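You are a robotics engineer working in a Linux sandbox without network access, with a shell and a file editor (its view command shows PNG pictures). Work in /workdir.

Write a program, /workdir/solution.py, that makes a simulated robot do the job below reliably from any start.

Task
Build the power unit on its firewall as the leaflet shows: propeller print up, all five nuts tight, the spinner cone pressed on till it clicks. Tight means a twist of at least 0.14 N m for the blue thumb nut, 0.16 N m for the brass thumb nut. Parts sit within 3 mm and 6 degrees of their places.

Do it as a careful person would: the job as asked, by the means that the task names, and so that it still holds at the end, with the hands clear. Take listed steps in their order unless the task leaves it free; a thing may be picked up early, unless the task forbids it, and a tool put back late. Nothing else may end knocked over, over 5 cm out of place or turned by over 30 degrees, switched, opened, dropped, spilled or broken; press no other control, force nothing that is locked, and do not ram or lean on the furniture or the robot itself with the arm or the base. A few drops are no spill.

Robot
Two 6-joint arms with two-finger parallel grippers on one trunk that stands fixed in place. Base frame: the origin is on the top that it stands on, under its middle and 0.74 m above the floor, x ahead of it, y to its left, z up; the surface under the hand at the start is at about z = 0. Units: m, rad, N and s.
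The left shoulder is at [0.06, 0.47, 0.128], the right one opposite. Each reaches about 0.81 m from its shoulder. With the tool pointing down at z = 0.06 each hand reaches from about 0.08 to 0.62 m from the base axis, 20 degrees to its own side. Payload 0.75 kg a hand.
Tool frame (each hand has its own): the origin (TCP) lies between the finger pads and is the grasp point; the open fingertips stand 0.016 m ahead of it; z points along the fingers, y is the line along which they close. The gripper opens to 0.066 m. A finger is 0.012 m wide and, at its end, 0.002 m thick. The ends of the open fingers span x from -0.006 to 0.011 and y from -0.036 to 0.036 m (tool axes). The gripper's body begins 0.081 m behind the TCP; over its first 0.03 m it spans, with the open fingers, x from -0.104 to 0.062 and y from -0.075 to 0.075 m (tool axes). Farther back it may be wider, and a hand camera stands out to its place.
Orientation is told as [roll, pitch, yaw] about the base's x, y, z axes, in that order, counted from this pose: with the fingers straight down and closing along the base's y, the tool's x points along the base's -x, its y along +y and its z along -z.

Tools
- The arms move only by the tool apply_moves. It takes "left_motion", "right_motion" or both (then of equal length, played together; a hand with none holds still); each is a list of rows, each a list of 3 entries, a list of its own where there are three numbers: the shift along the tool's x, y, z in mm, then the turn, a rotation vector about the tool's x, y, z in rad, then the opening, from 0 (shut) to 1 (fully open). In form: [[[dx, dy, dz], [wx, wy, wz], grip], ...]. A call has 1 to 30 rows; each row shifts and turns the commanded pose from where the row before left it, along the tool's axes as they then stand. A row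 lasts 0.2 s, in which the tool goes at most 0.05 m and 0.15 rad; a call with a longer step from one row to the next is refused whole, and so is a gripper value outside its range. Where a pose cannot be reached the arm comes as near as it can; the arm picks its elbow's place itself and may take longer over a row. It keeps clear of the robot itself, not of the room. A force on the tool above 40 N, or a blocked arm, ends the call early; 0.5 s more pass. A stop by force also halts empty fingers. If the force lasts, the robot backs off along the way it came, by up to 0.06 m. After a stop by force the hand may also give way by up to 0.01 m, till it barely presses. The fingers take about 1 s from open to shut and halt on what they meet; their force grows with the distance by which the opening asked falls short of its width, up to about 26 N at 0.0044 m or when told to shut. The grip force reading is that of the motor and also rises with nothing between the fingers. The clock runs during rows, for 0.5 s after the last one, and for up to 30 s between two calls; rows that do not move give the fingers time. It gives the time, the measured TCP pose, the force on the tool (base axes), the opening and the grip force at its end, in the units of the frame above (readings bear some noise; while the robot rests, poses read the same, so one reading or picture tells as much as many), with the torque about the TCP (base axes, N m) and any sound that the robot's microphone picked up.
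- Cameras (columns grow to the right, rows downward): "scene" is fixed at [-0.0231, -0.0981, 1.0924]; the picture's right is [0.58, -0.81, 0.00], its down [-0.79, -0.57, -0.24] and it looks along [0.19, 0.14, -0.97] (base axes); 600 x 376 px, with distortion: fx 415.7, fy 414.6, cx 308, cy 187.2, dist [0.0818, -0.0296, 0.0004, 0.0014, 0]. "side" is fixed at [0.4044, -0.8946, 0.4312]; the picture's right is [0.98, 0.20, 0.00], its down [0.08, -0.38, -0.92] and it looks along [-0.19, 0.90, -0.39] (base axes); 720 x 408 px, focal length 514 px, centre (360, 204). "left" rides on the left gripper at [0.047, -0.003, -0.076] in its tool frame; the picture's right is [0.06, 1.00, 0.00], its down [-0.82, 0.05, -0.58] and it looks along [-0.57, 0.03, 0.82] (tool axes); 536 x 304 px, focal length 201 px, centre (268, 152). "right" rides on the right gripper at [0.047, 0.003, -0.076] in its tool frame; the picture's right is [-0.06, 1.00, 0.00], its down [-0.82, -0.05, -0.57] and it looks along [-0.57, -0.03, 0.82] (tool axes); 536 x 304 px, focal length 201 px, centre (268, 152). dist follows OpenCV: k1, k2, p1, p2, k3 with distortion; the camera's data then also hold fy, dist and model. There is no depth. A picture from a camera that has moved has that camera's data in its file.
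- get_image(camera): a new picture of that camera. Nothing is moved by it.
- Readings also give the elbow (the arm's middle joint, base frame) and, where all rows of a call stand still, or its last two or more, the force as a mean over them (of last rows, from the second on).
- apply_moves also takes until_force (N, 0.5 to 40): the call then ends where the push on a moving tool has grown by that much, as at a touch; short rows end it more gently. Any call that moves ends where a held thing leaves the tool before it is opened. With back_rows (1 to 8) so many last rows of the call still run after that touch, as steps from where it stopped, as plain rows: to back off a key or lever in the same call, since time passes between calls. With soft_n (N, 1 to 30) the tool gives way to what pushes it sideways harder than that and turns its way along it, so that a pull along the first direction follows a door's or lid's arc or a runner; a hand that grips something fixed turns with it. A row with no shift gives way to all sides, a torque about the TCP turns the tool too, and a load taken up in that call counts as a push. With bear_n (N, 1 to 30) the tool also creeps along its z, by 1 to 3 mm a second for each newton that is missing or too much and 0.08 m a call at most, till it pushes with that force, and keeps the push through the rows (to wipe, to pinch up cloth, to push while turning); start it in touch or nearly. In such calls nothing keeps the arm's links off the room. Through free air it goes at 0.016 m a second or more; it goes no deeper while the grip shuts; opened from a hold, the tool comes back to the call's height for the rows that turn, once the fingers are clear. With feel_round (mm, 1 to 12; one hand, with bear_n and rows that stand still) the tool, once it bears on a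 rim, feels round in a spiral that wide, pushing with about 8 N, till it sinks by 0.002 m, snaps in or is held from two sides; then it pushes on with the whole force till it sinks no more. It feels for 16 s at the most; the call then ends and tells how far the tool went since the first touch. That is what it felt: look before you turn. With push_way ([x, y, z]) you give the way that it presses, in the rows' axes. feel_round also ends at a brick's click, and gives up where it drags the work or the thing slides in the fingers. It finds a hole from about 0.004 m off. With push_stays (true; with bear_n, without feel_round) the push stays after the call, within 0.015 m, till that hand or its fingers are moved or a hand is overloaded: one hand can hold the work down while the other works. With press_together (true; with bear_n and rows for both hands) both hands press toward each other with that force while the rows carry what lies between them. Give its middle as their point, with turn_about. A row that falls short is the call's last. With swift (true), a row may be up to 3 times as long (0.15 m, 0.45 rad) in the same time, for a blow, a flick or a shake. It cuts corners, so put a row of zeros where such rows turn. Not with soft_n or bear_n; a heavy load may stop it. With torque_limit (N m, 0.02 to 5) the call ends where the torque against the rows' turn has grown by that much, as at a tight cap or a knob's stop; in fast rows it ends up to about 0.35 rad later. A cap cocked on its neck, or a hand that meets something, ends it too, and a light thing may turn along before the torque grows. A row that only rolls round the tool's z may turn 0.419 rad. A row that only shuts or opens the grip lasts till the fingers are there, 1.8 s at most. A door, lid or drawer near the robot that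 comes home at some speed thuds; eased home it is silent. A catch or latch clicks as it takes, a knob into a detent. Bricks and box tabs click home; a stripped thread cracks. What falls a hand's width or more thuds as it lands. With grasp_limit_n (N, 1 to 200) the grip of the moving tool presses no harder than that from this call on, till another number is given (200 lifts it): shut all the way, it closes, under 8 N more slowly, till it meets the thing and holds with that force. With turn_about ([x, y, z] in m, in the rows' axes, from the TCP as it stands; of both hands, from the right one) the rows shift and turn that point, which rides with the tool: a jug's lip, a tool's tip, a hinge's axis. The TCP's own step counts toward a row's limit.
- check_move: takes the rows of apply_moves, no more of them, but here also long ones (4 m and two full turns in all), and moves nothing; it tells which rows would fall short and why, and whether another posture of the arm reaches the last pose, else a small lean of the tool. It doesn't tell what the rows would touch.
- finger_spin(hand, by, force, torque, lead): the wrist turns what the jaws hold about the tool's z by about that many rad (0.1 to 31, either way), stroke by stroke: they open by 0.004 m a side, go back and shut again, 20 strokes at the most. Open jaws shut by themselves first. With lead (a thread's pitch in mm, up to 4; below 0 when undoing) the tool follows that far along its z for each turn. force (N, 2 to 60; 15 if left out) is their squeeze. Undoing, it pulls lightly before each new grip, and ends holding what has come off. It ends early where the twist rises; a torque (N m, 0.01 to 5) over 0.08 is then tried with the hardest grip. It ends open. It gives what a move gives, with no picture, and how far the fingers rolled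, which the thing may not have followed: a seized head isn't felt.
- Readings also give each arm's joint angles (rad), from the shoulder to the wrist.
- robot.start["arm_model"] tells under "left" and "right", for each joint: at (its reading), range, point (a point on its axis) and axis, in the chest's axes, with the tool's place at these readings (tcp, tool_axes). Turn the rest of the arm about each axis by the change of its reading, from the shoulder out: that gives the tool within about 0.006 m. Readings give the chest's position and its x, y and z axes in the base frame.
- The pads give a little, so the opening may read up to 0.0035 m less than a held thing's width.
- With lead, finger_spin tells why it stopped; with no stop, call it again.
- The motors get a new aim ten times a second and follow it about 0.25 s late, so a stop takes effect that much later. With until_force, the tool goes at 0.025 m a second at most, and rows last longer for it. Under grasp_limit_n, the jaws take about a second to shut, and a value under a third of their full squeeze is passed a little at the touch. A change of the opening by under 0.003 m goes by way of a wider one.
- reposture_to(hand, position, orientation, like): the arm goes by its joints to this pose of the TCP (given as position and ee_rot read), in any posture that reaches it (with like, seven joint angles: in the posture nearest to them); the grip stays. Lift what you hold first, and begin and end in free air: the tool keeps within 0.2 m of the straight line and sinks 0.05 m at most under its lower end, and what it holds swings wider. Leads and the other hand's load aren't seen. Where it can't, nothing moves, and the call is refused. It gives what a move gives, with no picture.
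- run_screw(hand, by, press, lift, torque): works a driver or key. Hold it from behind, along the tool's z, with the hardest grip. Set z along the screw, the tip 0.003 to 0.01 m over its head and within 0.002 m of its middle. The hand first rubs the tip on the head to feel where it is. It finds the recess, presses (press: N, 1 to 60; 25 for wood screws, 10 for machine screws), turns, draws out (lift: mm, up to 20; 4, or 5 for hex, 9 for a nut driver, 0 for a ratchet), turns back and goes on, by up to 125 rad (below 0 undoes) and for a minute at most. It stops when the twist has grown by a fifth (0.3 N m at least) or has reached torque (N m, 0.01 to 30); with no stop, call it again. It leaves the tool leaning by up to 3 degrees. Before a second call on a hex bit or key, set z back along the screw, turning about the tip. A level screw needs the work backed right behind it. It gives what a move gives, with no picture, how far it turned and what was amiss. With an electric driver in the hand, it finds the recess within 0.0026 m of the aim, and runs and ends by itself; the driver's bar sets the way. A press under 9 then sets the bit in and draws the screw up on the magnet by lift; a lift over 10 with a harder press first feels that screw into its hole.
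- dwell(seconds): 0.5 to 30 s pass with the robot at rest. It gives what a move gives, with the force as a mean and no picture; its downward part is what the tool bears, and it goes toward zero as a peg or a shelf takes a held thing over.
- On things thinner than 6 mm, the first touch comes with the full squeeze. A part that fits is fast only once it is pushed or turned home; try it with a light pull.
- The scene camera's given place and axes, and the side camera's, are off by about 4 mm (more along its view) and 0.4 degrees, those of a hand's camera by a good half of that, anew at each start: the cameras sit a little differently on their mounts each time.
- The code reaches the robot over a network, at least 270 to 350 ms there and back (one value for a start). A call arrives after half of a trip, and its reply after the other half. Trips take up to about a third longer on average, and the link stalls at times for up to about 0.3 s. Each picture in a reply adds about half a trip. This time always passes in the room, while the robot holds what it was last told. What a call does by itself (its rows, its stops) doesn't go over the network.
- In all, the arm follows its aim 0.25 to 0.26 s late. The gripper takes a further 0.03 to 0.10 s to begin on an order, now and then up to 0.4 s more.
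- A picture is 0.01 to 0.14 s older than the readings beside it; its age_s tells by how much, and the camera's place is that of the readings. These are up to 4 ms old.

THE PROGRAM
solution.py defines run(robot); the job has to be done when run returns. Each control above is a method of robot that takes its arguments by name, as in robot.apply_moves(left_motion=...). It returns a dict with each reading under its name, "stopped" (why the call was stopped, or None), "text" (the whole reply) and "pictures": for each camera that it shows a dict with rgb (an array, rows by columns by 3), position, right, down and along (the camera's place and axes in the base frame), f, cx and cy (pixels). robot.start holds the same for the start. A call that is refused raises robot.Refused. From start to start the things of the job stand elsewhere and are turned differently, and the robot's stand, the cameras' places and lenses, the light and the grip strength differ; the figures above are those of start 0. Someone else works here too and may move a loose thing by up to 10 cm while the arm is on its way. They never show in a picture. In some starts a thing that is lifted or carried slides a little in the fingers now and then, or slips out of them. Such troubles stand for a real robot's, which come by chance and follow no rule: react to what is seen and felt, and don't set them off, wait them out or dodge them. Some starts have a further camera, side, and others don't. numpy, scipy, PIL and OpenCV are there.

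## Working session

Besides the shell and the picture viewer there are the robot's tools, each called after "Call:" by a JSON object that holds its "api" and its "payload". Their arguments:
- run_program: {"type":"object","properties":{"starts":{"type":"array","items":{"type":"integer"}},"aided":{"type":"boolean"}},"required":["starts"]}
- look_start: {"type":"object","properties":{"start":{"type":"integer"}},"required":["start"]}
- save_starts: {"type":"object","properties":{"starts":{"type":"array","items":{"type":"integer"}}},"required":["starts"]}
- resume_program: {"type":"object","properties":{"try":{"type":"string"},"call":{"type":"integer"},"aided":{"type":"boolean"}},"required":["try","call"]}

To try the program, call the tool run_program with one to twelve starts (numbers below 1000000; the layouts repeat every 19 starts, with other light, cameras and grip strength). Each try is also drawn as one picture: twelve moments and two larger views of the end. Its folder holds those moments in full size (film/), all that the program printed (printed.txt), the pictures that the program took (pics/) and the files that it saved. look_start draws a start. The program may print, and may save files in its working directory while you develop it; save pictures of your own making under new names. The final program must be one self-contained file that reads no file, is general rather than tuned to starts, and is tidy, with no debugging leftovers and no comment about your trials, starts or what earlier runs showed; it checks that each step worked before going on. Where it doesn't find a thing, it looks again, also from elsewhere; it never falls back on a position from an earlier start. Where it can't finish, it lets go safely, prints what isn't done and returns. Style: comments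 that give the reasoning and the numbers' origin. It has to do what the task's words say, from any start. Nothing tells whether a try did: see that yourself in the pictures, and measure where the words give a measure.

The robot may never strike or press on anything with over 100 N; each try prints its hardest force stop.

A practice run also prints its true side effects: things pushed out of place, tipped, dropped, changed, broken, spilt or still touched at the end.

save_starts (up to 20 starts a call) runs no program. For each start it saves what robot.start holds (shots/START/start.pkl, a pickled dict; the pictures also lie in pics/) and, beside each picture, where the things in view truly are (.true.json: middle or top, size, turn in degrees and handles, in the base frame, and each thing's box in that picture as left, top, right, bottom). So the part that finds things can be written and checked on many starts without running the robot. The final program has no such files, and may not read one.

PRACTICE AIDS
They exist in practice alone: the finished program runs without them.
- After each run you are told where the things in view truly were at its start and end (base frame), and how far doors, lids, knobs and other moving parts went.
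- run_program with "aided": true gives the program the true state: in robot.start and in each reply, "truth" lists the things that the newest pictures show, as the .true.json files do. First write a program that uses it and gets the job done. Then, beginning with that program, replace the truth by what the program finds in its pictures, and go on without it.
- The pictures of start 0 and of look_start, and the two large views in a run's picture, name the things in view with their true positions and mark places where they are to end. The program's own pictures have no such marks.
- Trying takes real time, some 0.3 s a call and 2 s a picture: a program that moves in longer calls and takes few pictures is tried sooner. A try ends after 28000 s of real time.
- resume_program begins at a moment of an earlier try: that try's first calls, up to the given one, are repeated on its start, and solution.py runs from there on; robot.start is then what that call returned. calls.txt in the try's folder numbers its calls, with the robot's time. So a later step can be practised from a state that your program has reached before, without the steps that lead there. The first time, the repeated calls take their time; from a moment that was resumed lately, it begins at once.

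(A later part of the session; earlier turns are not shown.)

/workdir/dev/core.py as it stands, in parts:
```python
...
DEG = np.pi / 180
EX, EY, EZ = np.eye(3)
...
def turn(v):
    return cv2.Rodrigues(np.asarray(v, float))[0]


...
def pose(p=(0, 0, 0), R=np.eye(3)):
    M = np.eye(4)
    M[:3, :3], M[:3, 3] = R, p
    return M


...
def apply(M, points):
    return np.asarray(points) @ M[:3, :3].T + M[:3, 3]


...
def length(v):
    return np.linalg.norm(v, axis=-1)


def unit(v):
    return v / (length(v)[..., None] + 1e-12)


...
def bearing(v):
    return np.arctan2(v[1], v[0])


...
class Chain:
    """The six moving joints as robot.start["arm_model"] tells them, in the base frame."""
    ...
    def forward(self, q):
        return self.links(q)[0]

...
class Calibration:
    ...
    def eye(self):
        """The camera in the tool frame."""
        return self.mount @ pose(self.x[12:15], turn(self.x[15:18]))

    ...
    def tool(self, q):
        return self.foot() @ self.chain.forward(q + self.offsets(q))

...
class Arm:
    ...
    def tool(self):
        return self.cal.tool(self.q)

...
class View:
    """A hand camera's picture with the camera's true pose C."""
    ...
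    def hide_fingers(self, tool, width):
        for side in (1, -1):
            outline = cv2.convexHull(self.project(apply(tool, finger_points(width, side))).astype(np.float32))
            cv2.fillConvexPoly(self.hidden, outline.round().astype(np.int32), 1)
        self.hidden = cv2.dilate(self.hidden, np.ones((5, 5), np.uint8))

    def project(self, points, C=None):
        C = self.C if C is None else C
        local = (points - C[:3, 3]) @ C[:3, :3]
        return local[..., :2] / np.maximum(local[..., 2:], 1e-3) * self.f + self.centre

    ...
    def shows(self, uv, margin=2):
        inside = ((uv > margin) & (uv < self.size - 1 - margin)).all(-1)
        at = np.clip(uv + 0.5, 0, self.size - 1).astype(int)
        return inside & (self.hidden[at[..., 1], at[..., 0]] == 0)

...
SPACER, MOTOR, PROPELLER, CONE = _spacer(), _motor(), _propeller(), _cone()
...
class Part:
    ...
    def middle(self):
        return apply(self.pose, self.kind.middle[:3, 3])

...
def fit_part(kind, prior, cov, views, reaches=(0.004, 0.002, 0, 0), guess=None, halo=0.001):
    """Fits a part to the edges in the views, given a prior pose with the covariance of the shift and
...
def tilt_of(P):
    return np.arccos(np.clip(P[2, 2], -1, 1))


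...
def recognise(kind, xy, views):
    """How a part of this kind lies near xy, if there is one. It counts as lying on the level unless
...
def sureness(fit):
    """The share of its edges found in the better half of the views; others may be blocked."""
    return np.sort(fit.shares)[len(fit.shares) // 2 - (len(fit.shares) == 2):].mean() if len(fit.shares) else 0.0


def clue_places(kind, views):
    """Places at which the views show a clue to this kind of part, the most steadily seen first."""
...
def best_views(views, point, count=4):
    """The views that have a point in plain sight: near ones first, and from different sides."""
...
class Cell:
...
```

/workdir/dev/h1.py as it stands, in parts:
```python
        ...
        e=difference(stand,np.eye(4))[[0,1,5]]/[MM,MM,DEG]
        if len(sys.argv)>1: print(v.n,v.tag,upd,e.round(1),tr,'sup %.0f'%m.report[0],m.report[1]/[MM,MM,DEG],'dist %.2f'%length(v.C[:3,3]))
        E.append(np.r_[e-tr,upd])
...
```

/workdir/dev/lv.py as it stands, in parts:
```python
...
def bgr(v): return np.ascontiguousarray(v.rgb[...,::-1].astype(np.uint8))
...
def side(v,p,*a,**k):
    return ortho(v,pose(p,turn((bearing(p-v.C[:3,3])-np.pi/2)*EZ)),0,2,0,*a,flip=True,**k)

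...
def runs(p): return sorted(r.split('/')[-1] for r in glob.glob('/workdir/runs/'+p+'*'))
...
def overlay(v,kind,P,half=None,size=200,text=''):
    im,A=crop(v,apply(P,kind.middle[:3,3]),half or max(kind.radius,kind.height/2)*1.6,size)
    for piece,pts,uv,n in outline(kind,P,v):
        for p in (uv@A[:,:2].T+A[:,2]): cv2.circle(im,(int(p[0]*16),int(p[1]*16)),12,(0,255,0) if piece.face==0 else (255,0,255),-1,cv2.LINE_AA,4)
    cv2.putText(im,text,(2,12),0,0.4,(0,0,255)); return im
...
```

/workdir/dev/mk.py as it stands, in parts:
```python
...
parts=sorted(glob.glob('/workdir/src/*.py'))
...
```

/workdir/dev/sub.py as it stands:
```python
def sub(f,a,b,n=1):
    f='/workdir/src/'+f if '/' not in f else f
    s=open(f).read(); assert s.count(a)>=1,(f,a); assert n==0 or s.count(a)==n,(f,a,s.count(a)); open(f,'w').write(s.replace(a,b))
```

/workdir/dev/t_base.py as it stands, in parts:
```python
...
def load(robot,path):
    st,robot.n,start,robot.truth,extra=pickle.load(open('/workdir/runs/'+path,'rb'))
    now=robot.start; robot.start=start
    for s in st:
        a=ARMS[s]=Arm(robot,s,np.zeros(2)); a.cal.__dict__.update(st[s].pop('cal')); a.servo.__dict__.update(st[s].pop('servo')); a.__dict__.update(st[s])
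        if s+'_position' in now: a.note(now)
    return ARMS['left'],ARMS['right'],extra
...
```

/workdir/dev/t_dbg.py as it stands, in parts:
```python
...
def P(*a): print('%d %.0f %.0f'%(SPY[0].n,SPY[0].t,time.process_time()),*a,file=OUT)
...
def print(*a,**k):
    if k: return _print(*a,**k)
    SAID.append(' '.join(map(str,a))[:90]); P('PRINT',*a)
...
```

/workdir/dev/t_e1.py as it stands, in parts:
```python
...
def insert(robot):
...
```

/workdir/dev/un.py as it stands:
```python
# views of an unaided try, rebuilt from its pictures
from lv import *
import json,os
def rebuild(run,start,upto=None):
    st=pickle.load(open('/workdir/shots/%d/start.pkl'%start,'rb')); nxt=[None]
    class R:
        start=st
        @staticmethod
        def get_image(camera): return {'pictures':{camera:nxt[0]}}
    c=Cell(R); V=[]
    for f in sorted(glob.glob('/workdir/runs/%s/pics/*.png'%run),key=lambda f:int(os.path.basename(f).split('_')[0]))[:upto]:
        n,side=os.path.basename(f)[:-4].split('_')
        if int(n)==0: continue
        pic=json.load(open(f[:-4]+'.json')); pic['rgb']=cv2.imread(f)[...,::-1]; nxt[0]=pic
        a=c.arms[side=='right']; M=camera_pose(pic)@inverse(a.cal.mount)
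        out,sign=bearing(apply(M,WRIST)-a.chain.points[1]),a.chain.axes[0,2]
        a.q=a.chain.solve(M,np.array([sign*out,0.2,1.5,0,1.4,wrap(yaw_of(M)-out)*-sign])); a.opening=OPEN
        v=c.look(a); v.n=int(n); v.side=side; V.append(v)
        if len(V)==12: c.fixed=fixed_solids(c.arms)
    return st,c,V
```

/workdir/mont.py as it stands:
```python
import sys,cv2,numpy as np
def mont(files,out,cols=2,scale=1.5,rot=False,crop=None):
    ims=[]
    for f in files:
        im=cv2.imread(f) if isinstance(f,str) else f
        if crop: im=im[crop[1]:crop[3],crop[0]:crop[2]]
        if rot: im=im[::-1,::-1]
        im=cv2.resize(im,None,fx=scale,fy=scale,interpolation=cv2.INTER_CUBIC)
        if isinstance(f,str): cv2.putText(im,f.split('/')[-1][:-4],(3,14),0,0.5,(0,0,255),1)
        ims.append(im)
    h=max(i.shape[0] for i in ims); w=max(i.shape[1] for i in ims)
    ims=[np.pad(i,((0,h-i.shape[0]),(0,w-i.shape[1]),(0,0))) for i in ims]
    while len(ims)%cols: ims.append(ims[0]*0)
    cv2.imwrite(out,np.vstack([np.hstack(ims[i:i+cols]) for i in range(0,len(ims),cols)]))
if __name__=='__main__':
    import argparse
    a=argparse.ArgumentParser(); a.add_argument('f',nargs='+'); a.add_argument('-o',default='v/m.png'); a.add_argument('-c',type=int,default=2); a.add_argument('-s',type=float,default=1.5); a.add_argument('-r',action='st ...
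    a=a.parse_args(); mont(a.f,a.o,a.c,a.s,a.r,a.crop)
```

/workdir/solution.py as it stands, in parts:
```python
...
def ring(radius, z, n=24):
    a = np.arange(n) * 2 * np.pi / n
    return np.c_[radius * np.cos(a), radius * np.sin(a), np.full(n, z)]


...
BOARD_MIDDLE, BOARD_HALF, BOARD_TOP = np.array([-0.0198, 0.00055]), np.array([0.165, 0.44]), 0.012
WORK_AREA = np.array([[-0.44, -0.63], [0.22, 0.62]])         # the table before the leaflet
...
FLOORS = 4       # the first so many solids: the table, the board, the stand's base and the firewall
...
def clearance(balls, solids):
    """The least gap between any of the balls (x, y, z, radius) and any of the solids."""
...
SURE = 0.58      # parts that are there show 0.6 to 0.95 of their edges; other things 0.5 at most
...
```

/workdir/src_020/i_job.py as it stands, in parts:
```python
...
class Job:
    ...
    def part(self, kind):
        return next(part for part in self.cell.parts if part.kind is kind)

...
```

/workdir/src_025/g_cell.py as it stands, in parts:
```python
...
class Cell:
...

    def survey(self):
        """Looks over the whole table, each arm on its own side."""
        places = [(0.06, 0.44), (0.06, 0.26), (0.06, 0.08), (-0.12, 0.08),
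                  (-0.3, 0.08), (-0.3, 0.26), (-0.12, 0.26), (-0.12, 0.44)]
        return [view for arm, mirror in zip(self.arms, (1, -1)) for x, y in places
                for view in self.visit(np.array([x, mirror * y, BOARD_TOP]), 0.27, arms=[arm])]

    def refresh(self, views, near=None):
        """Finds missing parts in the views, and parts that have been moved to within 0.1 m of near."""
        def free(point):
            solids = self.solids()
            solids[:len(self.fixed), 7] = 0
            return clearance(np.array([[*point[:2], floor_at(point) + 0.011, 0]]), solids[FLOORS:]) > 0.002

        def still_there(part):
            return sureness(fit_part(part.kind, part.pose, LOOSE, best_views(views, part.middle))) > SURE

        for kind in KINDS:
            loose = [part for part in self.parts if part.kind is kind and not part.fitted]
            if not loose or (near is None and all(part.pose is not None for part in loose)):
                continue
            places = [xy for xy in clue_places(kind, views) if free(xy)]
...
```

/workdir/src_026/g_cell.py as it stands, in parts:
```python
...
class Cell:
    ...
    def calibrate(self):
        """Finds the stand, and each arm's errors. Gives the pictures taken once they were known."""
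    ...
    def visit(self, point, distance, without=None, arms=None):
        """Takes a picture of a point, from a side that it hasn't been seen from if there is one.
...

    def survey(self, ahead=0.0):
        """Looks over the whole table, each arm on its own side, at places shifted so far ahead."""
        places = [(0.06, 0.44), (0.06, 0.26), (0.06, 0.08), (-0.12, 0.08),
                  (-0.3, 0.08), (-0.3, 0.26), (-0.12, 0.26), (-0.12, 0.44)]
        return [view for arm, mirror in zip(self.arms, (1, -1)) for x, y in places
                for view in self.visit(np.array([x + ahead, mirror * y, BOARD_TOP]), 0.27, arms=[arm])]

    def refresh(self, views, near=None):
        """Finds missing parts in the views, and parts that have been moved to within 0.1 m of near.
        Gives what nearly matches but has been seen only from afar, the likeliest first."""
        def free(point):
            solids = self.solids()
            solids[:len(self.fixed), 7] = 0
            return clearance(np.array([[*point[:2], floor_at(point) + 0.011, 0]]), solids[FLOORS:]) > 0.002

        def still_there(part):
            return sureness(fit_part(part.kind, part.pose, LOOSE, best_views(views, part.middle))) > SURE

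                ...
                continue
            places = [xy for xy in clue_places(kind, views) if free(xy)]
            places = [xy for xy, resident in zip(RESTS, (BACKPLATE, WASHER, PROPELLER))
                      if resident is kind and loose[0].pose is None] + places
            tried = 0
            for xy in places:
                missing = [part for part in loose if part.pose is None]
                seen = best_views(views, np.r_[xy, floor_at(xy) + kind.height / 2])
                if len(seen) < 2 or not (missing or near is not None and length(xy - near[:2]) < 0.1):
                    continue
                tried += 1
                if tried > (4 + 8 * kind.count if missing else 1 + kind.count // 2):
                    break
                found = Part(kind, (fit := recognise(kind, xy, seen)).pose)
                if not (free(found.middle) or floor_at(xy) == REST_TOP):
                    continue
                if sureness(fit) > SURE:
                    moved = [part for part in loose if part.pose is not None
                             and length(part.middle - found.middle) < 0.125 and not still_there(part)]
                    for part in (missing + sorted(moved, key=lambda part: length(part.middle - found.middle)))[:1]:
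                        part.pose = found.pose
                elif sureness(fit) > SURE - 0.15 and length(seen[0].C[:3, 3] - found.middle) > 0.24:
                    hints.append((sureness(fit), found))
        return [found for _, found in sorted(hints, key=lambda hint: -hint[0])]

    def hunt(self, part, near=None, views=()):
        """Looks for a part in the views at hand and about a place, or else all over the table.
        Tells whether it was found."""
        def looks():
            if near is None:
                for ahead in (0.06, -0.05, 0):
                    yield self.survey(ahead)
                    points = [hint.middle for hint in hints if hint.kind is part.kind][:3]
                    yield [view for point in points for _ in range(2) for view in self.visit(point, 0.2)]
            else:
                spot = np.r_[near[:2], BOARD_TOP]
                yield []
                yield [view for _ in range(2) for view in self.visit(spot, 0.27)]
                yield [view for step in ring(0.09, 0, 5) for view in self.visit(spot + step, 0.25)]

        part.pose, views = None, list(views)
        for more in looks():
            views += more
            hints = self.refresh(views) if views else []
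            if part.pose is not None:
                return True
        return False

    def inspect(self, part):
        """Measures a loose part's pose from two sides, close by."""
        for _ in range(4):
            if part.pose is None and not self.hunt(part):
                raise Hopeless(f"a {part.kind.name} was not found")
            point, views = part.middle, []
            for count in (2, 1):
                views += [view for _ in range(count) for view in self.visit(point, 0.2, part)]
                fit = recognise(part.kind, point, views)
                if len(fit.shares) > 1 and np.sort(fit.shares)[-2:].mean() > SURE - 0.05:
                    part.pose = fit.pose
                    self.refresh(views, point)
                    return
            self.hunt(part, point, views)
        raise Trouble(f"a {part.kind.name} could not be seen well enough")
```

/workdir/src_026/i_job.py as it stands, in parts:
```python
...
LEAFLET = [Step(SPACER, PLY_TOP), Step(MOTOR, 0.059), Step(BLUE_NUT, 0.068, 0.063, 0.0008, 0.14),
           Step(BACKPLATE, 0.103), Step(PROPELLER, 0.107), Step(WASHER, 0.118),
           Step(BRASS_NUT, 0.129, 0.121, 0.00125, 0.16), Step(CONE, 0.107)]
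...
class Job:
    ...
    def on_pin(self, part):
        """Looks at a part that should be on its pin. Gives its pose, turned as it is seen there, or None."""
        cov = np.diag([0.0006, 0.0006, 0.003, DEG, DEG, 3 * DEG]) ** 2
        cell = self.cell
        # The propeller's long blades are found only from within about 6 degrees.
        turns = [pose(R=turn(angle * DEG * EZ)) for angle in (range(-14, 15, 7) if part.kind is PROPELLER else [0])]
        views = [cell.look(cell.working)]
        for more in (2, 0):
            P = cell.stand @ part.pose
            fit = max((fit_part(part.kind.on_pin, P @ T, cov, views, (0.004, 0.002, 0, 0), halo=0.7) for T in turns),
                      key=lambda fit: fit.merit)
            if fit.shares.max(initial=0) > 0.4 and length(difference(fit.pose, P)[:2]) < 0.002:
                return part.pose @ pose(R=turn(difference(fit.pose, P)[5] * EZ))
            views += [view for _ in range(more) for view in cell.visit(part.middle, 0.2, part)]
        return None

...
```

```bash
cd /workdir && cat > dev/u1.py <<'E'
from un import *
st,c,V=rebuild('027_start225',225)
p=np.array([0.382-0.327,-0.571+0.01,0.019])
ims=[]
for v in V:
    sight=p-v.C[:3,3]
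    if sight@v.C[:3,2]>0.03:
        uv=v.project(p)
        if 0<uv[0]<536 and 0<uv[1]<304:
            print(v.n,v.side,uv,'dist %.2f'%length(sight),'down %.2f'%unit(sight)[2],v.shows(uv[None]))
            if length(sight)<0.45:
                im=bgr(v).copy(); cv2.circle(im,tuple(int(x) for x in uv),25,(255,0,255)); cv2.putText(im,str(v.n),(5,20),0,0.6,(0,0,255)); ims.append(im)
first=[v for v in V if v.n<=V[24].n]
print([np.round(x,3) for x in clue_places(CONE,first)])
print([np.round(x,3) for x in clue_places(CONE,V[-60:])])
pickle.dump((V[:45],V[-60:]),open('/workdir/v/u225.pkl','wb'))
cv2.imwrite('/workdir/v/u1.png',np.vstack([np.hstack(ims[i:i+3]) for i in range(0,min(len(ims)//3*3,12),3)]))
E
cd dev && timeout 550 python3 u1.py; python3 - <<'E'
import pickle
for s in (16,225):
    st=pickle.load(open('/workdir/shots/%d/start.pkl'%s,'rb'))
    print(s,[(t['name'],t['centre']) for t in st['truth'] if 'cone' in t['name'] or 'stand' in t['name']])
E
```

```text
5 left [ 77.12 260.06] dist 0.78 down -0.35 [False]
8 left [280.56 303.06] dist 0.76 down -0.31 [False]
18 left [ 57.38 270.93] dist 0.99 down -0.30 [False]
32 right [ 52.03 162.96] dist 0.46 down -0.53 [False]
35 right [54.61  1.16] dist 0.40 down -0.76 [False]
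44 left [137.41 301.62] dist 0.80 down -0.28 [False]
61 right [180.72 144.84] dist 0.29 down -0.77 [False]
95 left [349.54 234.85] dist 0.89 down -0.25 [ True]
106 right [274.62 203.23] dist 0.34 down -0.65 [ True]
108 right [205.54 250.1 ] dist 0.48 down -0.46 [ True]
111 right [ 77.95 248.87] dist 0.61 down -0.36 [False]
113 right [249.02 295.18] dist 0.69 down -0.32 [ True]
118 right [249.14 287.2 ] dist 0.65 down -0.34 [ True]
120 right [201.12 260.  ] dist 0.53 down -0.42 [ True]
123 right [383.94 199.57] dist 0.39 down -0.57 [False]
165 left [ 56.51 282.38] dist 0.65 down -0.28 [False]
178 left [ 58.18 270.88] dist 0.65 down -0.27 [False]
211 right [ 54.29 260.65] dist 0.62 down -0.32 [False]
213 right [298.22 301.97] dist 0.57 down -0.30 [False]
265 left [164.54 262.33] dist 0.64 down -0.30 [ True]
276 left [161.59 269.86] dist 0.64 down -0.29 [ True]
326 left [134.54 292.92] dist 0.66 down -0.27 [False]
340 left [ 96.07 209.08] dist 0.59 down -0.26 [False]
352 left [ 94.29 208.7 ] dist 0.59 down -0.27 [False]
366 left [180.01 275.76] dist 0.60 down -0.27 [ True]
375 left [184.04 262.51] dist 0.61 down -0.29 [ True]
469 right [ 71.02 273.32] dist 0.67 down -0.30 [False]
545 left [386.59 298.63] dist 0.69 down -0.29 [False]
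549 left [528.51 252.3 ] dist 0.65 down -0.31 [False]
723 left [165.11 298.98] dist 0.70 down -0.29 [ True]
910 left [115.02 295.2 ] dist 0.80 down -0.28 [False]
912 left [402.8  299.79] dist 0.80 down -0.28 [False]
924 right [163.46 100.54] dist 0.26 down -0.84 [ True]
947 left [445.17 290.96] dist 0.81 down -0.27 [False]
949 left [362.07 236.09] dist 0.91 down -0.24 [ True]
958 right [191.14 171.21] dist 0.32 down -0.71 [ True]
981 left [137.5  301.92] dist 0.80 down -0.28 [False]
994 right [180.69 142.94] dist 0.29 down -0.77 [False]
[]
[array([ 0.05, -0.56]), array([0.02, 0.03]), array([0.03, 0.05])]Traceback (most recent call last):
  File "<stdin>", line 4, in <module>
KeyError: 'truth'
```

```bash
cd /workdir && grep -h -A12 '"spinner cone"' shots/16/pics/*scene.true.json | head -30; cat > dev/u2.py <<'E'
from lv import *
A,B=pickle.load(open('/workdir/v/u225.pkl','rb'))
p=np.array([0.382-0.327,-0.571+0.01,0.019])
V=A+B
ims=[]
for v in V:
    if v.n in (32,35,61,106,924,958,994):
        im=bgr(v).copy(); uv=v.project(p); cv2.circle(im,tuple(int(x) for x in uv),25,(255,0,255)); cv2.putText(im,str(v.n),(5,20),0,0.6,(0,0,255)); ims.append(im)
for name,W in (('B',B),('all',V)):
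    seen=best_views(W,p); print(name,[v.n for v in seen])
    for xy in clue_places(CONE,W)[:1]:
        fit=recognise(CONE,xy,seen); print(xy,fit.shares,sureness(fit),tilt_of(fit.pose)/DEG,apply(fit.pose,CONE.middle[:3,3]))
ims+= [ims[0]*0]*(-len(ims)%3)
cv2.imwrite('/workdir/v/u1.png',np.vstack([np.hstack(ims[i:i+3]) for i in range(0,len(ims),3)]))
E
cd dev && timeout 550 python3 u2.py; grep -n "cone middle" ../runs/*start{206,35,92,130}/printed.txt 2>/dev/null | head -3
```

```text
{"time_s": 0.0, "things": [{"name": "motor spacer", "centre": [0.12, 0.104, 0.013], "size": [0.013, 0.013, 0.025], "yaw": -90.0, "tilt": 0, "foot_top_z": [0.0, 0.025], "box": [348, 263, 355, 274]}, {"name": "motor spacer", "centre": [0.311, 0.427, 0.025], "size": [0.013, 0.013, 0.025], "yaw": -114.0, "tilt": 0, "foot_top_z": [0.012, 0.037], "box": [163, 303, 173, 315]}, {"name": "motor spacer", "centre": [0.132, -0.032, 0.013], "size": [0.013, 0.013, 0.025], "yaw": 8.0, "tilt": 0, "foot_top_z": [0.0, 0.025], "box": [385, 222, 392, 232]}, {"name": "motor spacer", "centre": [0.131, -0.212, 0.013], "size": [0.013, 0.013, 0.025], "yaw": -128.0, "tilt": 0, "foot_top_z": [0.0, 0.025], "box": [434, 177, 441, 188]}, {"name": "electric motor", "centre": [0.463, 0.272, 0.051], "size": [0.09, 0.09, 0.078], "yaw": 170.0, "tilt": 0, "foot_top_z": [0.012, 0.09], "box": [161, 198, 213, 243]}, {"name": "spinner backplate", "centre": [0.217, -0.16, 0.024], "size": [0.051, 0.051, 0.004], "yaw": -90.0, "tilt": 0, "foot_top_z": [0.022, 0.026], "box": [385, 163, 407, 181]}, {"name": "wooden propeller", "centre": [0.397, -0.27, 0.028], "size": [0.28, 0.027, 0.011], "yaw": -84.0, "tilt": 0, "foot_top_z": [0.022, 0.033], "box": [336, 84, 398, 142]}, {"name": "propeller washer", "centre": [0.217, -0.245, 0.024], "size":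 [0.022, 0.022, 0.003], "yaw": -90.0, "tilt": 0, "foot_top_z": [0.022, 0.025], "box": [413, 149, 422, 157]}, {"name": "blue thumb nut", "centre": [0.483, 0.393, 0.006], "size": [0.02, 0.02, 0.012], "yaw": -177.0, "tilt": 0, "foot_top_z": [0.0, 0.012], "box": [130, 244, 141, 254]}, {"name": "blue thumb nut", "centre": [0.175, 0.255, 0.018], "size": [0.02, 0.02, 0.012], "yaw": 84.0, "tilt": 0, "foot_top_z": [0.012, 0.024], "box": [275, 292, 285, 303]}, {"name": "blue thumb nut", "centre": [0.255, 0.268, 0.018], "size": [0.02, 0.02, 0.012], "yaw": -107.0, "tilt": 0, "foot_top_z": [0.012, 0.024]}, {"name": "blue thumb nut", "centre": [0.196, 0.186, 0.018], "size": [0.02, 0.02, 0.012], "yaw": -130.0, "tilt": 0, "foot_top_z": [0.012, 0.024], "box": [293, 264, 302, 274]}, {"name": "brass thumb nut", "centre": [0.322, -0.215, 0.018], "size": [0.025, 0.025, 0.012], "yaw": 140.0, "tilt": 0, "foot_top_z": [0.012, 0.024], "box": [372, 134, 382, 144]}, {"name": "spinner cone", "centre": [0.382, -0.571, 0.019], "size": [0.049, 0.051, 0.056], "yaw": 104.0, "tilt": 116, "foot_top_z": [-0.018, 0.057], "box": [434, 51, 452, 73]}, {"name": "firewall stand", "centre": [0.327, -0.01, 0.044], "size": [0.16, 0.14, 0.063], "yaw": -90.0, "tilt": 0, "foot_top_z": [0.012, 0.075], "box": [289, 148, 363, 220]}, {"name": "power unit project board", "centre": [0.307, -0.01, 0.014], "size": [0.88, 0.33, 0.028], "yaw": -90.0, "tilt": 0, "foot_top_z": [0.0, 0.028], "box": [122, 70, 492, 368]}]}
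B [924]
[ 0.05 -0.56] [0.89] 0.8926555567968456 121.1333597954051 [ 0.06 -0.56  0.02]
all [924, 106]
[ 0.05 -0.56] [0.87 0.7 ] 0.7887933891735062 119.03664809620241 [ 0.06 -0.56  0.02]
```

View /workdir/v/u1.png

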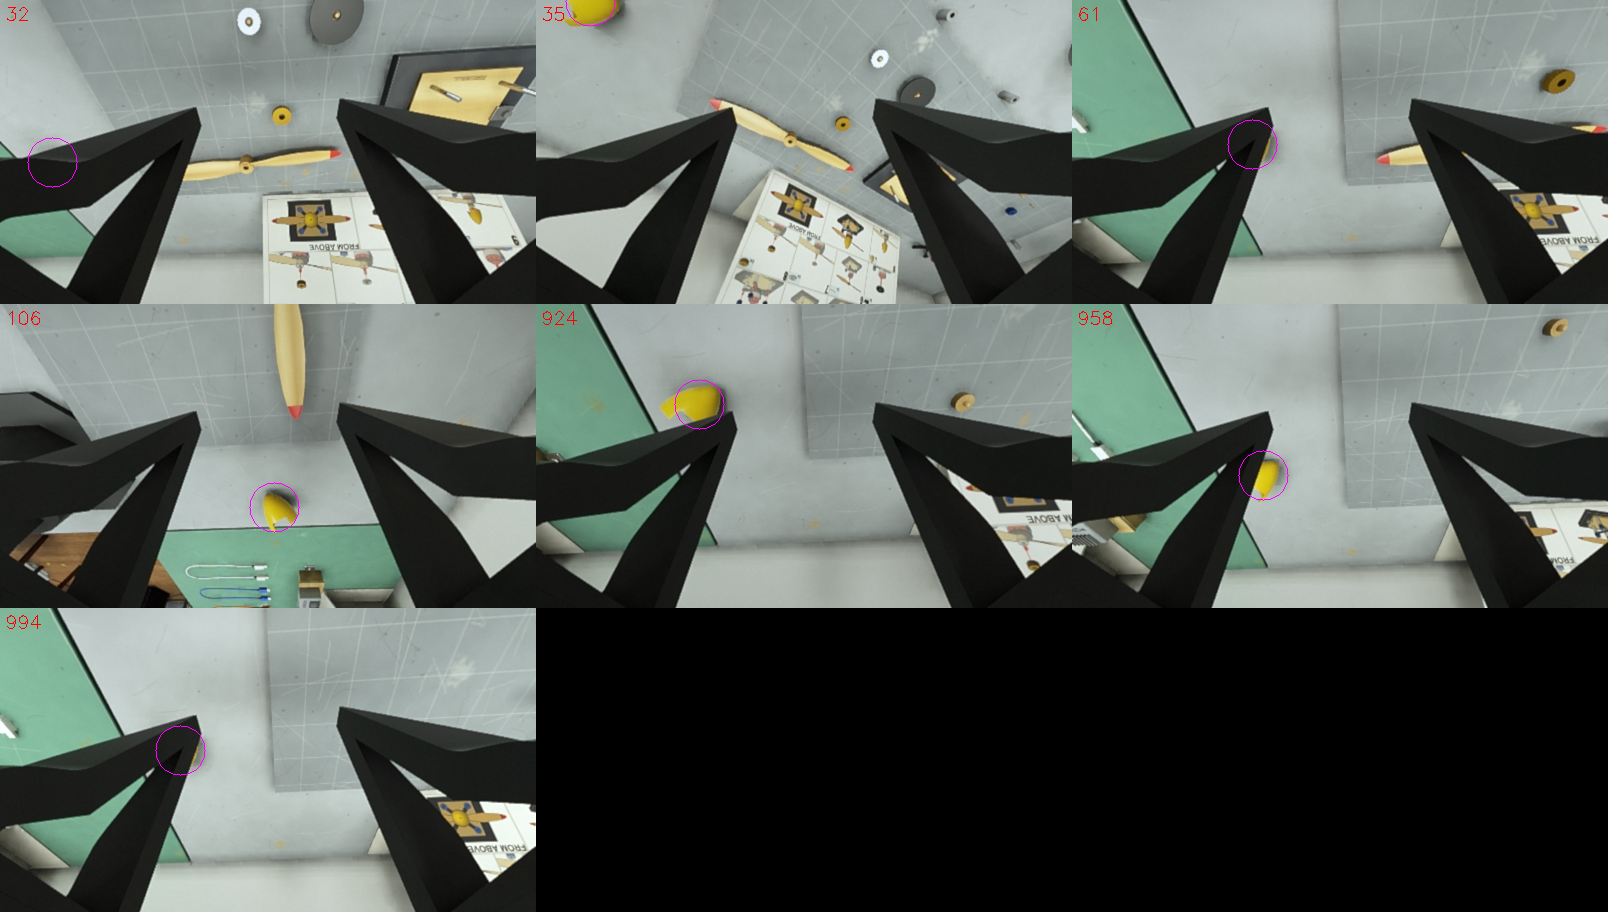

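```bash
cd /workdir && python3 - <<'E'
import sys; sys.path.insert(0,'dev')
from sub import sub
s=open('src/g_cell.py').read()
a=s.index('    def survey(self, ahead=0.0):'); b=s.index('    def refresh(self, views, near=None):')
s=s[:a]+'''    def survey(self):
        """Looks over the table, each arm on its own side."""
        places = [(0.06, 0.44), (0.06, 0.26), (0.06, 0.08), (-0.12, 0.08),
                  (-0.3, 0.08), (-0.3, 0.26), (-0.12, 0.26), (-0.12, 0.44)]
        return [view for arm, mirror in zip(self.arms, (1, -1)) for x, y in places
                for view in self.visit(np.array([x, mirror * y, BOARD_TOP]), 0.27, arms=[arm])]

    def comb(self, views, times):
        """Looks at each place that the views don't show so many times from near by: the fingers hide
        nearly half of every picture."""
        more = []
        for arm, mirror in zip(self.arms, (1, -1)):
            for row, x in enumerate(np.arange(WORK_AREA[1, 0] - 0.035, WORK_AREA[0, 0], -0.07)):
                for y in np.arange(0.035, WORK_AREA[1, 1], 0.07)[::(-1) ** row]:
                    point = np.array([x, mirror * y, BOARD_TOP])
                    seen = sum(length(point - view.C[:3, 3]) < 0.33 for view in best_views(views + more, point))
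                    if seen < times and clearance(np.array([[*point, 0]]), self.fixed[FLOORS:]) > 0:
                        more += self.visit(point, 0.25, arms=[arm])
        return more

'''+s[b:]
a=s.index('    def hunt(self, part, near=None, views=()):'); b=s.index('    def inspect(self, part):')
s=s[:a]+'''    def search(self, parts, views=()):
        """Looks all over the table, more and more thoroughly, for these parts. Tells whether all were found."""
        views = list(views)
        for times in (0, 2, 4):
            views += self.comb(views, times) if times else self.survey()
            hints = self.refresh(views)
            wanted = [part.kind for part in parts if part.pose is None]
            if points := [hint.middle for hint in hints if hint.kind in wanted][:4]:
                views += [view for point in points for _ in range(2) for view in self.visit(point, 0.2)]
                self.refresh(views)
            if all(part.pose is not None for part in parts):
                return True
        return False

    def hunt(self, part, near, views=()):
        """Looks for a part in the views at hand, and then about a place. Tells whether it was found."""
        part.pose, views, spot = None, list(views), np.r_[near[:2], BOARD_TOP]
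        for points, distance in [([], 0), ([spot, spot], 0.27), (spot + ring(0.09, 0, 5), 0.25)]:
            views += [view for point in points for view in self.visit(point, distance)]
            if views:
                self.refresh(views)
            if part.pose is not None:
                return True
        return False

'''+s[b:]
open('src/g_cell.py','w').write(s)
sub('g_cell.py','''        Gives what nearly matches but has been seen only from afar, the likeliest first."""''','''        Gives what nearly matches but has been seen only once or from afar, the likeliest first."""''')
sub('g_cell.py','''                if len(seen) < 2 or not (missing or near is not None and length(xy - near[:2]) < 0.1):''','''                if not seen or not (missing or len(seen) > 1 and near is not None and length(xy - near[:2]) < 0.1):''')
sub('g_cell.py','''                if sureness(fit) > SURE:
                    moved''','''                if sureness(fit) > SURE and len(seen) > 1:
                    moved''')
sub('g_cell.py','''                elif sureness(fit) > SURE - 0.15 and length(seen[0].C[:3, 3] - found.middle) > 0.24:''','''                elif sureness(fit) > SURE - 0.15 and (len(seen) < 2 or length(seen[0].C[:3, 3] - found.middle) > 0.24):''')
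sub('g_cell.py','''            if part.pose is None and not self.hunt(part):''','''            if part.pose is None and not self.search([part]):''')
sub('i_job.py','''        cell = self.cell
        views = cell.calibrate()
        for _ in range(2):
            views += cell.survey()
            cell.refresh(views)
            if all(part.pose is not None for part in cell.parts):
                break
        for step in LEAFLET:''','''        # A part that isn't found now may be hidden by another; it is looked for again at its step.
        self.cell.search(self.cell.parts, self.cell.calibrate())
        for step in LEAFLET:''')
E
python3 dev/mk.py; awk 'length>120' solution.py; cat src/d_view.py | sed -n 1,90p; ls runs/027_start232/film | head -30; tail -30 runs/027_start232/calls.txt | cut -c1-200
```

```text
# ------------------------------------------------------------------------------------------------
# Pictures. Each one is matched to the board's ruling and the firewall's edges to get its true pose.
# ------------------------------------------------------------------------------------------------
def sample(image, uv):
    """The image at fractional pixel positions, 0 outside it."""
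    flat = uv.reshape(-1, 2).astype(np.float32)
    grid = np.vstack([flat, np.zeros((1024 - len(flat) % 1024, 2), np.float32)]).reshape(-1, 1024, 2)
    values = cv2.remap(image, grid, None, cv2.INTER_LINEAR)
    return values.reshape((-1,) + image.shape[2:])[:len(flat)].reshape(uv.shape[:-1] + image.shape[2:])


def blur(image, sigma):
    return cv2.GaussianBlur(image, (0, 0), sigma)


def peaks(profiles, offsets):
    """The place, to a fraction of a step, and the height of each row's maximum (0 at a row's end)."""
    i, k = profiles[:, 1:-1].argmax(1) + 1, np.arange(len(profiles))
    a, b, c = profiles[k, i - 1], profiles[k, i], profiles[k, i + 1]
    between = np.clip(0.5 * (a - c) / np.minimum(a - 2 * b + c, -1e-9), -0.5, 0.5)
    return offsets[i] + between * (offsets[1] - offsets[0]), b * ((b >= a) & (b >= c))


def _ruling():
    """Points on the board's lines with the lines' directions, but for those under the stand."""
    rows = [(x, y, 0, 1) for x in np.arange(-3, 4) * GRID for y in np.arange(-0.43, 0.431, 0.01)]
    rows += [(x, y, 1, 0) for y in np.arange(-8, 9) * GRID for x in np.arange(-0.155, 0.156, 0.01)]
    rows = np.array(rows) + np.r_[BOARD_MIDDLE, 0, 0]
    rows = rows[(abs(rows[:, :2]) > BASE_HALF + 0.01).any(1)]
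    return np.c_[rows[:, :2], np.full(len(rows), BOARD_TOP)], np.c_[rows[:, 2:], np.zeros(len(rows))]


def _ply_edges():
    """Points on the firewall's outline, anticlockwise, but for those under its two clamps."""
    points, ways = [], []
    for k in range(4):
        out, way = heading(k * np.pi / 2), heading((k + 1) * np.pi / 2)
        for s in np.arange(-0.048, 0.049, 0.004):
            if k % 2 == 0 or abs(s) > 0.014:
                points.append(out * PLY_HALF + way * s + PLY_TOP * EZ)
                ways.append(way)
    return np.array(points), np.array(ways)


RULING, PLY_EDGES = _ruling(), _ply_edges()


class View:
    """A hand camera's picture with the camera's true pose C."""

    def __init__(self, picture, C):
        self.rgb, self.C = picture["rgb"].astype(np.float32), C
        self.f, self.centre = picture["f"], np.array([picture["cx"], picture["cy"]]) - 0.5
        self.size = np.array(self.rgb.shape[1::-1])
        self.hidden = np.zeros(self.rgb.shape[:2], np.uint8)

    def hide_fingers(self, tool, width):
        for side in (1, -1):
            outline = cv2.convexHull(self.project(apply(tool, finger_points(width, side))).astype(np.float32))
            cv2.fillConvexPoly(self.hidden, outline.round().astype(np.int32), 1)
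        self.hidden = cv2.dilate(self.hidden, np.ones((5, 5), np.uint8))

    def project(self, points, C=None):
        C = self.C if C is None else C
        local = (points - C[:3, 3]) @ C[:3, :3]
        return local[..., :2] / np.maximum(local[..., 2:], 1e-3) * self.f + self.centre

    def ray(self, uv):
        local = (np.asarray(uv, float) - self.centre) / self.f
        return np.concatenate([local, np.ones(local.shape[:-1] + (1,))], -1) @ self.C[:3, :3].T

    def on_plane(self, uv, z):
        ray = self.ray(uv)
        return self.C[:3, 3] + ray * ((z - self.C[2, 3]) / np.minimum(ray[..., 2:], -1e-3))

    def shows(self, uv, margin=2):
        inside = ((uv > margin) & (uv < self.size - 1 - margin)).all(-1)
        at = np.clip(uv + 0.5, 0, self.size - 1).astype(int)
        return inside & (self.hidden[at[..., 1], at[..., 0]] == 0)

    @cached_property
    def features(self):
        """Images, by name, that depend little on the light: the table and the board count as grey."""
        uv = np.mgrid[4:self.size[0]:8, 4:self.size[1]:8].reshape(2, -1).T
        colours = self.rgb[uv[:, 1], uv[:, 0]]
        grey = self.shows(uv) & in_work_area(self.on_plane(uv, 0)) & (colours.min(1) > 45)
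        r, g, b = cv2.split(blur(self.rgb, 0.5) / (np.median(colours[grey], axis=0) if grey.sum() > 30 else 130))
        light, window = np.log((r + g + b) / 3 + 0.15), np.ones((11, 11), np.uint8)
        return {"light": light, "dark": -light, "blue": (b - r) / (b + r + 0.15),
                "yellow": (g - b) / (g + b + 0.15), "red": (r - g) / (r + g + 0.15),
00_0s.png
01_59s.png
02_114s.png
03_171s.png
04_269s.png
05_419s.png
06_656s.png
07_853s.png
08_1054s.png
09_1233s.png
10_1518s.png
11_1777s.png
879 1716.3 s apply_moves
880 1718.2 s apply_moves
881 1718.6 s get_image
882 1724.7 s apply_moves
883 1725.0 s get_image
884 1730.6 s apply_moves
885 1730.9 s get_image
886 1735.0 s apply_moves
887 1737.3 s apply_moves
888 1737.6 s get_image
889 1739.8 s apply_moves
890 1741.3 s apply_moves
891 1743.3 s apply_moves
892 1745.9 s apply_moves
893 1750.5 s apply_moves
894 1750.9 s get_image
895 1752.7 s apply_moves
896 1754.0 s apply_moves
897 1755.3 s apply_moves
898 1756.5 s apply_moves
899 1758.4 s apply_moves
900 1760.5 s apply_moves
901 1761.8 s apply_moves
902 1764.0 s apply_moves
903 1764.4 s get_image
904 1767.2 s apply_moves
905 1767.6 s get_image
906 1772.3 s apply_moves
907 1772.7 s get_image
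908 1777.3 s apply_moves
```

```bash
cd /workdir && cat > dev/u3.py <<'E'
import sys,time; sys.path.insert(0,'/workdir/dev'); sys.path.insert(0,'/workdir')
import core as S, pickle, numpy as np, types
sys.modules['solution']=S
import fake
L=int(sys.argv[1]); st,ps=pickle.load(open('/workdir/v/lay%d.pkl'%L,'rb'))
class F(fake.Fake):
    def __init__(s):
        s.start=st; s.t=0; s.n=0
        s.ch={k:S.Chain(s.start,k) for k in('left','right')}; s.q={k:np.array(s.start[k+'_joint angles'])[S.Chain.MOVING] for k in s.ch}
        s.M={k:s.ch[k].forward(s.q[k]) for k in s.ch}; s.g={k:.066 for k in s.ch}
f=F(); c=[t['centre'] for t in st['truth'] if 'stand' in t['name']][0]
def look(self,arm):
    arm.cal.x[6:8]=-np.array(c[:2]); arm.cal.sightings.append(0); f.t+=0.7
    v=S.View(dict(rgb=np.zeros((304,536,3),np.uint8),f=201,cx=268,cy=152),arm.tool@arm.cal.eye()); v.hide_fingers(arm.tool,arm.opening); return v
S.Cell.look=look
cell=S.Cell(f); V=cell.calibrate()
def cover(V):
    for x in np.arange(0.2,-0.44,-0.04):
        print(''.join('#' if S.clearance(np.array([[x,y,0.012,0]]),cell.fixed[S.FLOORS:])<=0 else str(sum(S.length(np.array([x,y,0.012])-v.C[:3,3])<0.42 for v in S.best_views(V,np.array([x,y,0.012])))) for y in np.arange(0.61,-0.63,-0.02)))
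for times in (0,2,4):
    t0,c0=f.t,time.process_time()
    more=cell.comb(V,times) if times else cell.survey()
    V+=more; print('times',times,'views',len(more),'robot s %.0f'%(f.t-t0),'cpu %.0f'%(time.process_time()-c0)); 
    if len(sys.argv)>2: cover(V)
E
timeout 500 python3 dev/u3.py 16 1
```

```text
times 0 views 16 robot s 69 cpu 1
01122111111111444############################44311111111122110
00122333321222444444443323344444443433334444444433334423222100
00024444432233444444443334444444444443334444444443344444422000
00134444444444444444444444444444444444444444444424444444442000
00012344444444444444444444444444444444444444444333444444420000
1111234444444444444444444344#4444#4334444444444433334443321111
11233333344444444444444444444444444344444444444444433333332111
22223333444443344444444444444444443444444444444444444433322211
11110344444443444444444444334444444444444444444434444444211110
11001123333223344444223344444444444444333344444332233333121111
000########112344444444444344444443344444444444431########1111
00##########1224443443444444444444444443444444433##########111
00##########122433344343433344#444333423333333434##########111
000########21112233443112333#####43333112333222122########0011
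00000####11111112222221111122###43322111111111111111####000011
00000000111111222222221001112###422221112111111111111100000000
times 2 views 30 robot s 190 cpu 3
23444334323333444############################44444443443344432
32344444444444444444444433344444444433444444444444444444444333
22344444444444444444444434444444444444444444444444444444444333
44444444444444444444444444444444444444444444444444444444444444
34344444444444444444444444444444444444444444444333444444442344
4443444444444444444444444444#4444#4444444444444444444444443444
33444444444444444444444444444444444444444444444444444444444444
44444444444444444444444444444444444444444444444444444444444433
33332444444444444444444444444444444444444444444444444444444432
43344444444444444444444444444444444444433444444444444444444444
444########444444444444444444444444444444444444444########4444
44##########4444444444444444444444444444444444444##########444
44##########444444444443444444#444444444444444444##########444
444########44444444443223444#####44444333444444444########4444
44444####44444443332232223344###44444333333344444444####444444
44444433444444433432233234444###444442223233442444444444444333
times 4 views 41 robot s 253 cpu 19
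44444444444444444############################44444444444444444
44444444444444444444444444444444444444444444444444444444444444
44444444444444444444444444444444444444444444444444444444444444
44444444444444444444444444444444444444444444444444444444444444
44444444444444444444444444444444444444444444444444444444442344
4444444444444444444444444444#4444#4444444444444444444444444444
44444444444444444444444444444444444444444444444444444444444444
44444444444444444444444444444444444444444444444444444444444444
44444444444444444444444444444444444444444444444444444444444444
44444444444444444444444444444444444444444444444444444444444444
444########444444444444444444444444444444444444444########4444
44##########4444444444444444444444444444444444444##########444
44##########444444444444444444#444444444444444444##########444
444########44444444444444444#####44444444444444444########4444
44444####44444444444444444444###44444444444444444444####444444
44444444444444434444444444444###444443334344443444444444444444
```

```bash
cd /workdir && cat > dev/u4.py <<'E'
from un import *
st,c,V=rebuild('027_start232',232)
pickle.dump((V[-14:],c.stand),open('/workdir/v/u232.pkl','wb'))
ims=[]
for v in V[-9:]:
    im=bgr(v).copy(); cv2.putText(im,str(v.n),(5,20),0,0.6,(0,0,255)); ims.append(im)
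cv2.imwrite('/workdir/v/u1.png',np.vstack([np.hstack(ims[i:i+3]) for i in range(0,len(ims),3)]))
E
cd dev && timeout 550 python3 u4.py
```

```text
(no output)
```

View /workdir/v/u1.png

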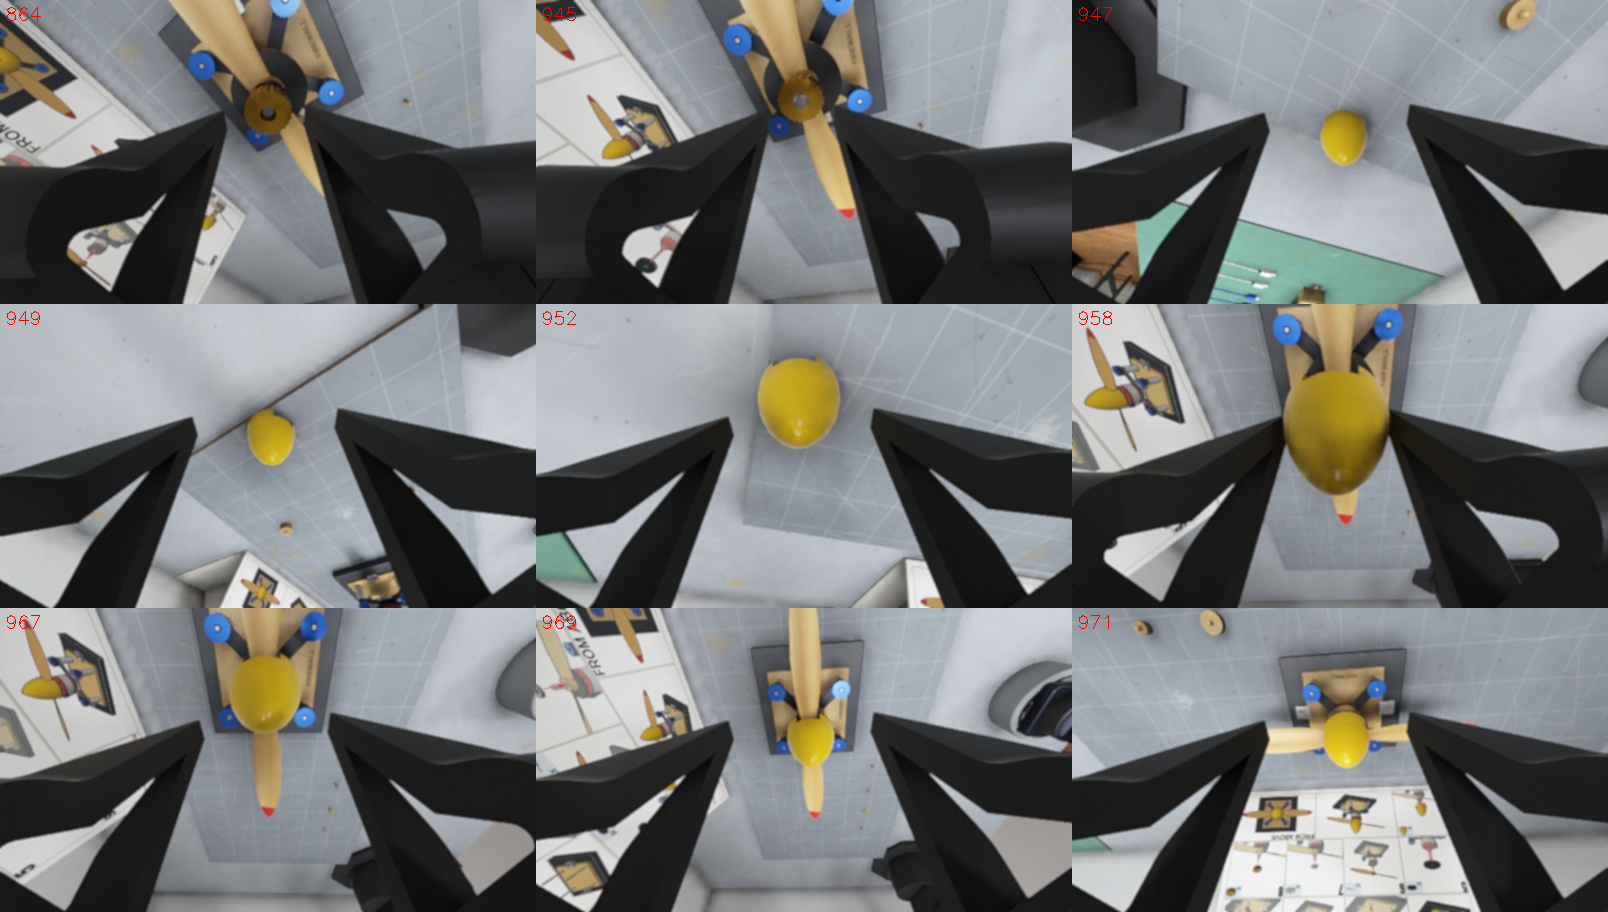

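```bash
cd /workdir && cat > dev/u5.py <<'E'
from lv import *
V,stand=pickle.load(open('/workdir/v/u232.pkl','rb'))
D={v.n:v for v in V}
p=np.array([0.324-0.327,-0.427+0.01,0.04])
fit=recognise(CONE,p,[D[947],D[949]]); print('inspect',bearing(fit.pose[:3,0])/DEG,fit.shares,'true',-158+180)
def scan(P,views,halo=0.001,cov=np.diag([0.001,0.001,0.0003,DEG,DEG,0.1*DEG])**2):
    out=[]
    for a in range(-12,13,2):
        f=fit_part(CONE,P@pose(R=turn(a*DEG*EZ)),cov,views,(0.002,0,0),halo=halo); out.append('%d:%.1f'%(a,f.merit))
    print(' '.join(out))
scan(fit.pose,[D[947],D[949]]); scan(fit.pose,[D[952]]); scan(fit.pose,[D[952]],0.7)
for s in (1,3,6):
    f=fit_part(CONE,fit.pose,np.diag([0.001,0.001,0.0003,DEG,DEG,s*DEG])**2,[D[952]],(0.002,0,0),halo=0.7); print(s,bearing(f.pose[:3,0])/DEG)
ims=[overlay(D[n],CONE,fit.pose,size=400) for n in (947,949,952)]
cv2.imwrite('/workdir/v/u1.png',np.hstack(ims))
for r in runs('020')+runs('018'):
    try: st,W=views(r)
    except Exception as e: continue
    print(r,[(v.tag) for v in W[-9:]])
    break
E
cd dev && timeout 550 python3 u5.py; cat t_dbg.py | head -80
```

```text
inspect 19.037720691777732 [0.85 0.75] true 22
-12:64.9 -10:65.4 -8:65.7 -6:67.0 -4:68.0 -2:68.9 0:69.5 2:69.3 4:68.1 6:66.6 8:64.4 10:63.9 12:63.0
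-12:16.8 -10:17.2 -8:17.4 -6:18.0 -4:18.7 -2:18.8 0:19.6 2:19.6 4:19.4 6:18.6 8:18.9 10:18.5 12:18.0
-12:19.0 -10:19.8 -8:19.8 -6:20.7 -4:21.0 -2:21.5 0:22.4 2:21.4 4:21.9 6:21.5 8:20.8 10:20.9 12:20.4
1 19.038003300578485
3 18.974944442599895
6 18.728801815846122
020_start115 ['gauge', 'on_pin', 'spin_down', 'check_stand', 'visit', 'visit', 'take', 'gauge', 'on_pin']
import pickle,time,os,sys,traceback
LOG=[]
go=run
START=int(os.getcwd().split('start')[-1]) if 'start' in os.getcwd() else -1
OUT=open('out.txt','w',buffering=1) if START>=0 else sys.stdout
SPY=[None]
def P(*a): print('%d %.0f %.0f'%(SPY[0].n,SPY[0].t,time.process_time()),*a,file=OUT)
class Spy:
    def __init__(s,r): s.r=r; s.start=r.start; s.Refused=r.Refused; s.n=0; s.t=0; s.truth=r.start.get('truth'); SPY[0]=s; s.last=None
    def __getattr__(s,n):
        def f(**k):
            o=getattr(s.r,n)(**k); s.n+=1; s.t=o.get('t',s.t); s.last=o
            LOG.append((n,k,{a:b for a,b in o.items() if a not in('pictures','truth')}))
            if o.get('truth'): s.truth=o['truth']
            b=brief(o).split('|',1)
            if n!='get_image' and len(b)>1: P('   >>',b[1][:260])
            return o
        return f
def brief(r):
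    return ' | '.join(l for l in r['text'].split('\n') if not l.startswith(('left_','right_','chest','left joints','right joints'))).replace('; the commanded pose is now the measured one','')
TAG=['']; SAID=[]; _print=print
def print(*a,**k):
    if k: return _print(*a,**k)
    SAID.append(' '.join(map(str,a))[:90]); P('PRINT',*a)
_look=Cell.look
def look(self,arm):
    k=len(arm.cal.sightings); pred=arm.cal.camera(arm.q)[0]
    view=_look(self,arm); d=difference(view.C,pred); pic=self.robot.last['pictures'][arm.side]
    if len(arm.cal.sightings)==k or abs(d[:3]).max()>0.001: P('   look',arm.side,len(arm.cal.sightings)>k,(d[:3]/MM).round(1),(d[3:]/DEG).round(2))
    pic=dict(pic); pic['png']=cv2.imencode('.png',pic.pop('rgb'))[1]
    LOG.append(('view',arm.side,dict(pic=pic,C=view.C,tool=view.tool,opening=arm.opening,tag=TAG[0] or sys._getframe(1).f_code.co_name,n=self.robot.n,truth=self.robot.last.get('truth'),ok=len(arm.cal.sightings)>k)))
    view.n=self.robot.n
    return view
Cell.look=look
def truths(robot,name,truth=None):
    st=[t for t in robot.start['truth'] if 'stand' in t['name']][0]
    return [(np.array(t['centre'])-np.r_[st['centre'][:2],0],t) for t in (truth or robot.start['truth']) if name in t['name']]
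def run(robot):
    robot=Spy(robot); np.set_printoptions(suppress=True,linewidth=200)
    try: go(robot)
    except Exception: P(traceback.format_exc()); print('CRASH')
    finally: P('END'); _print(*SAID[-3:],'| t %.0f'%robot.t,sep=' ; '); pickle.dump((robot.start,LOG),open('log.pkl','wb'))
```

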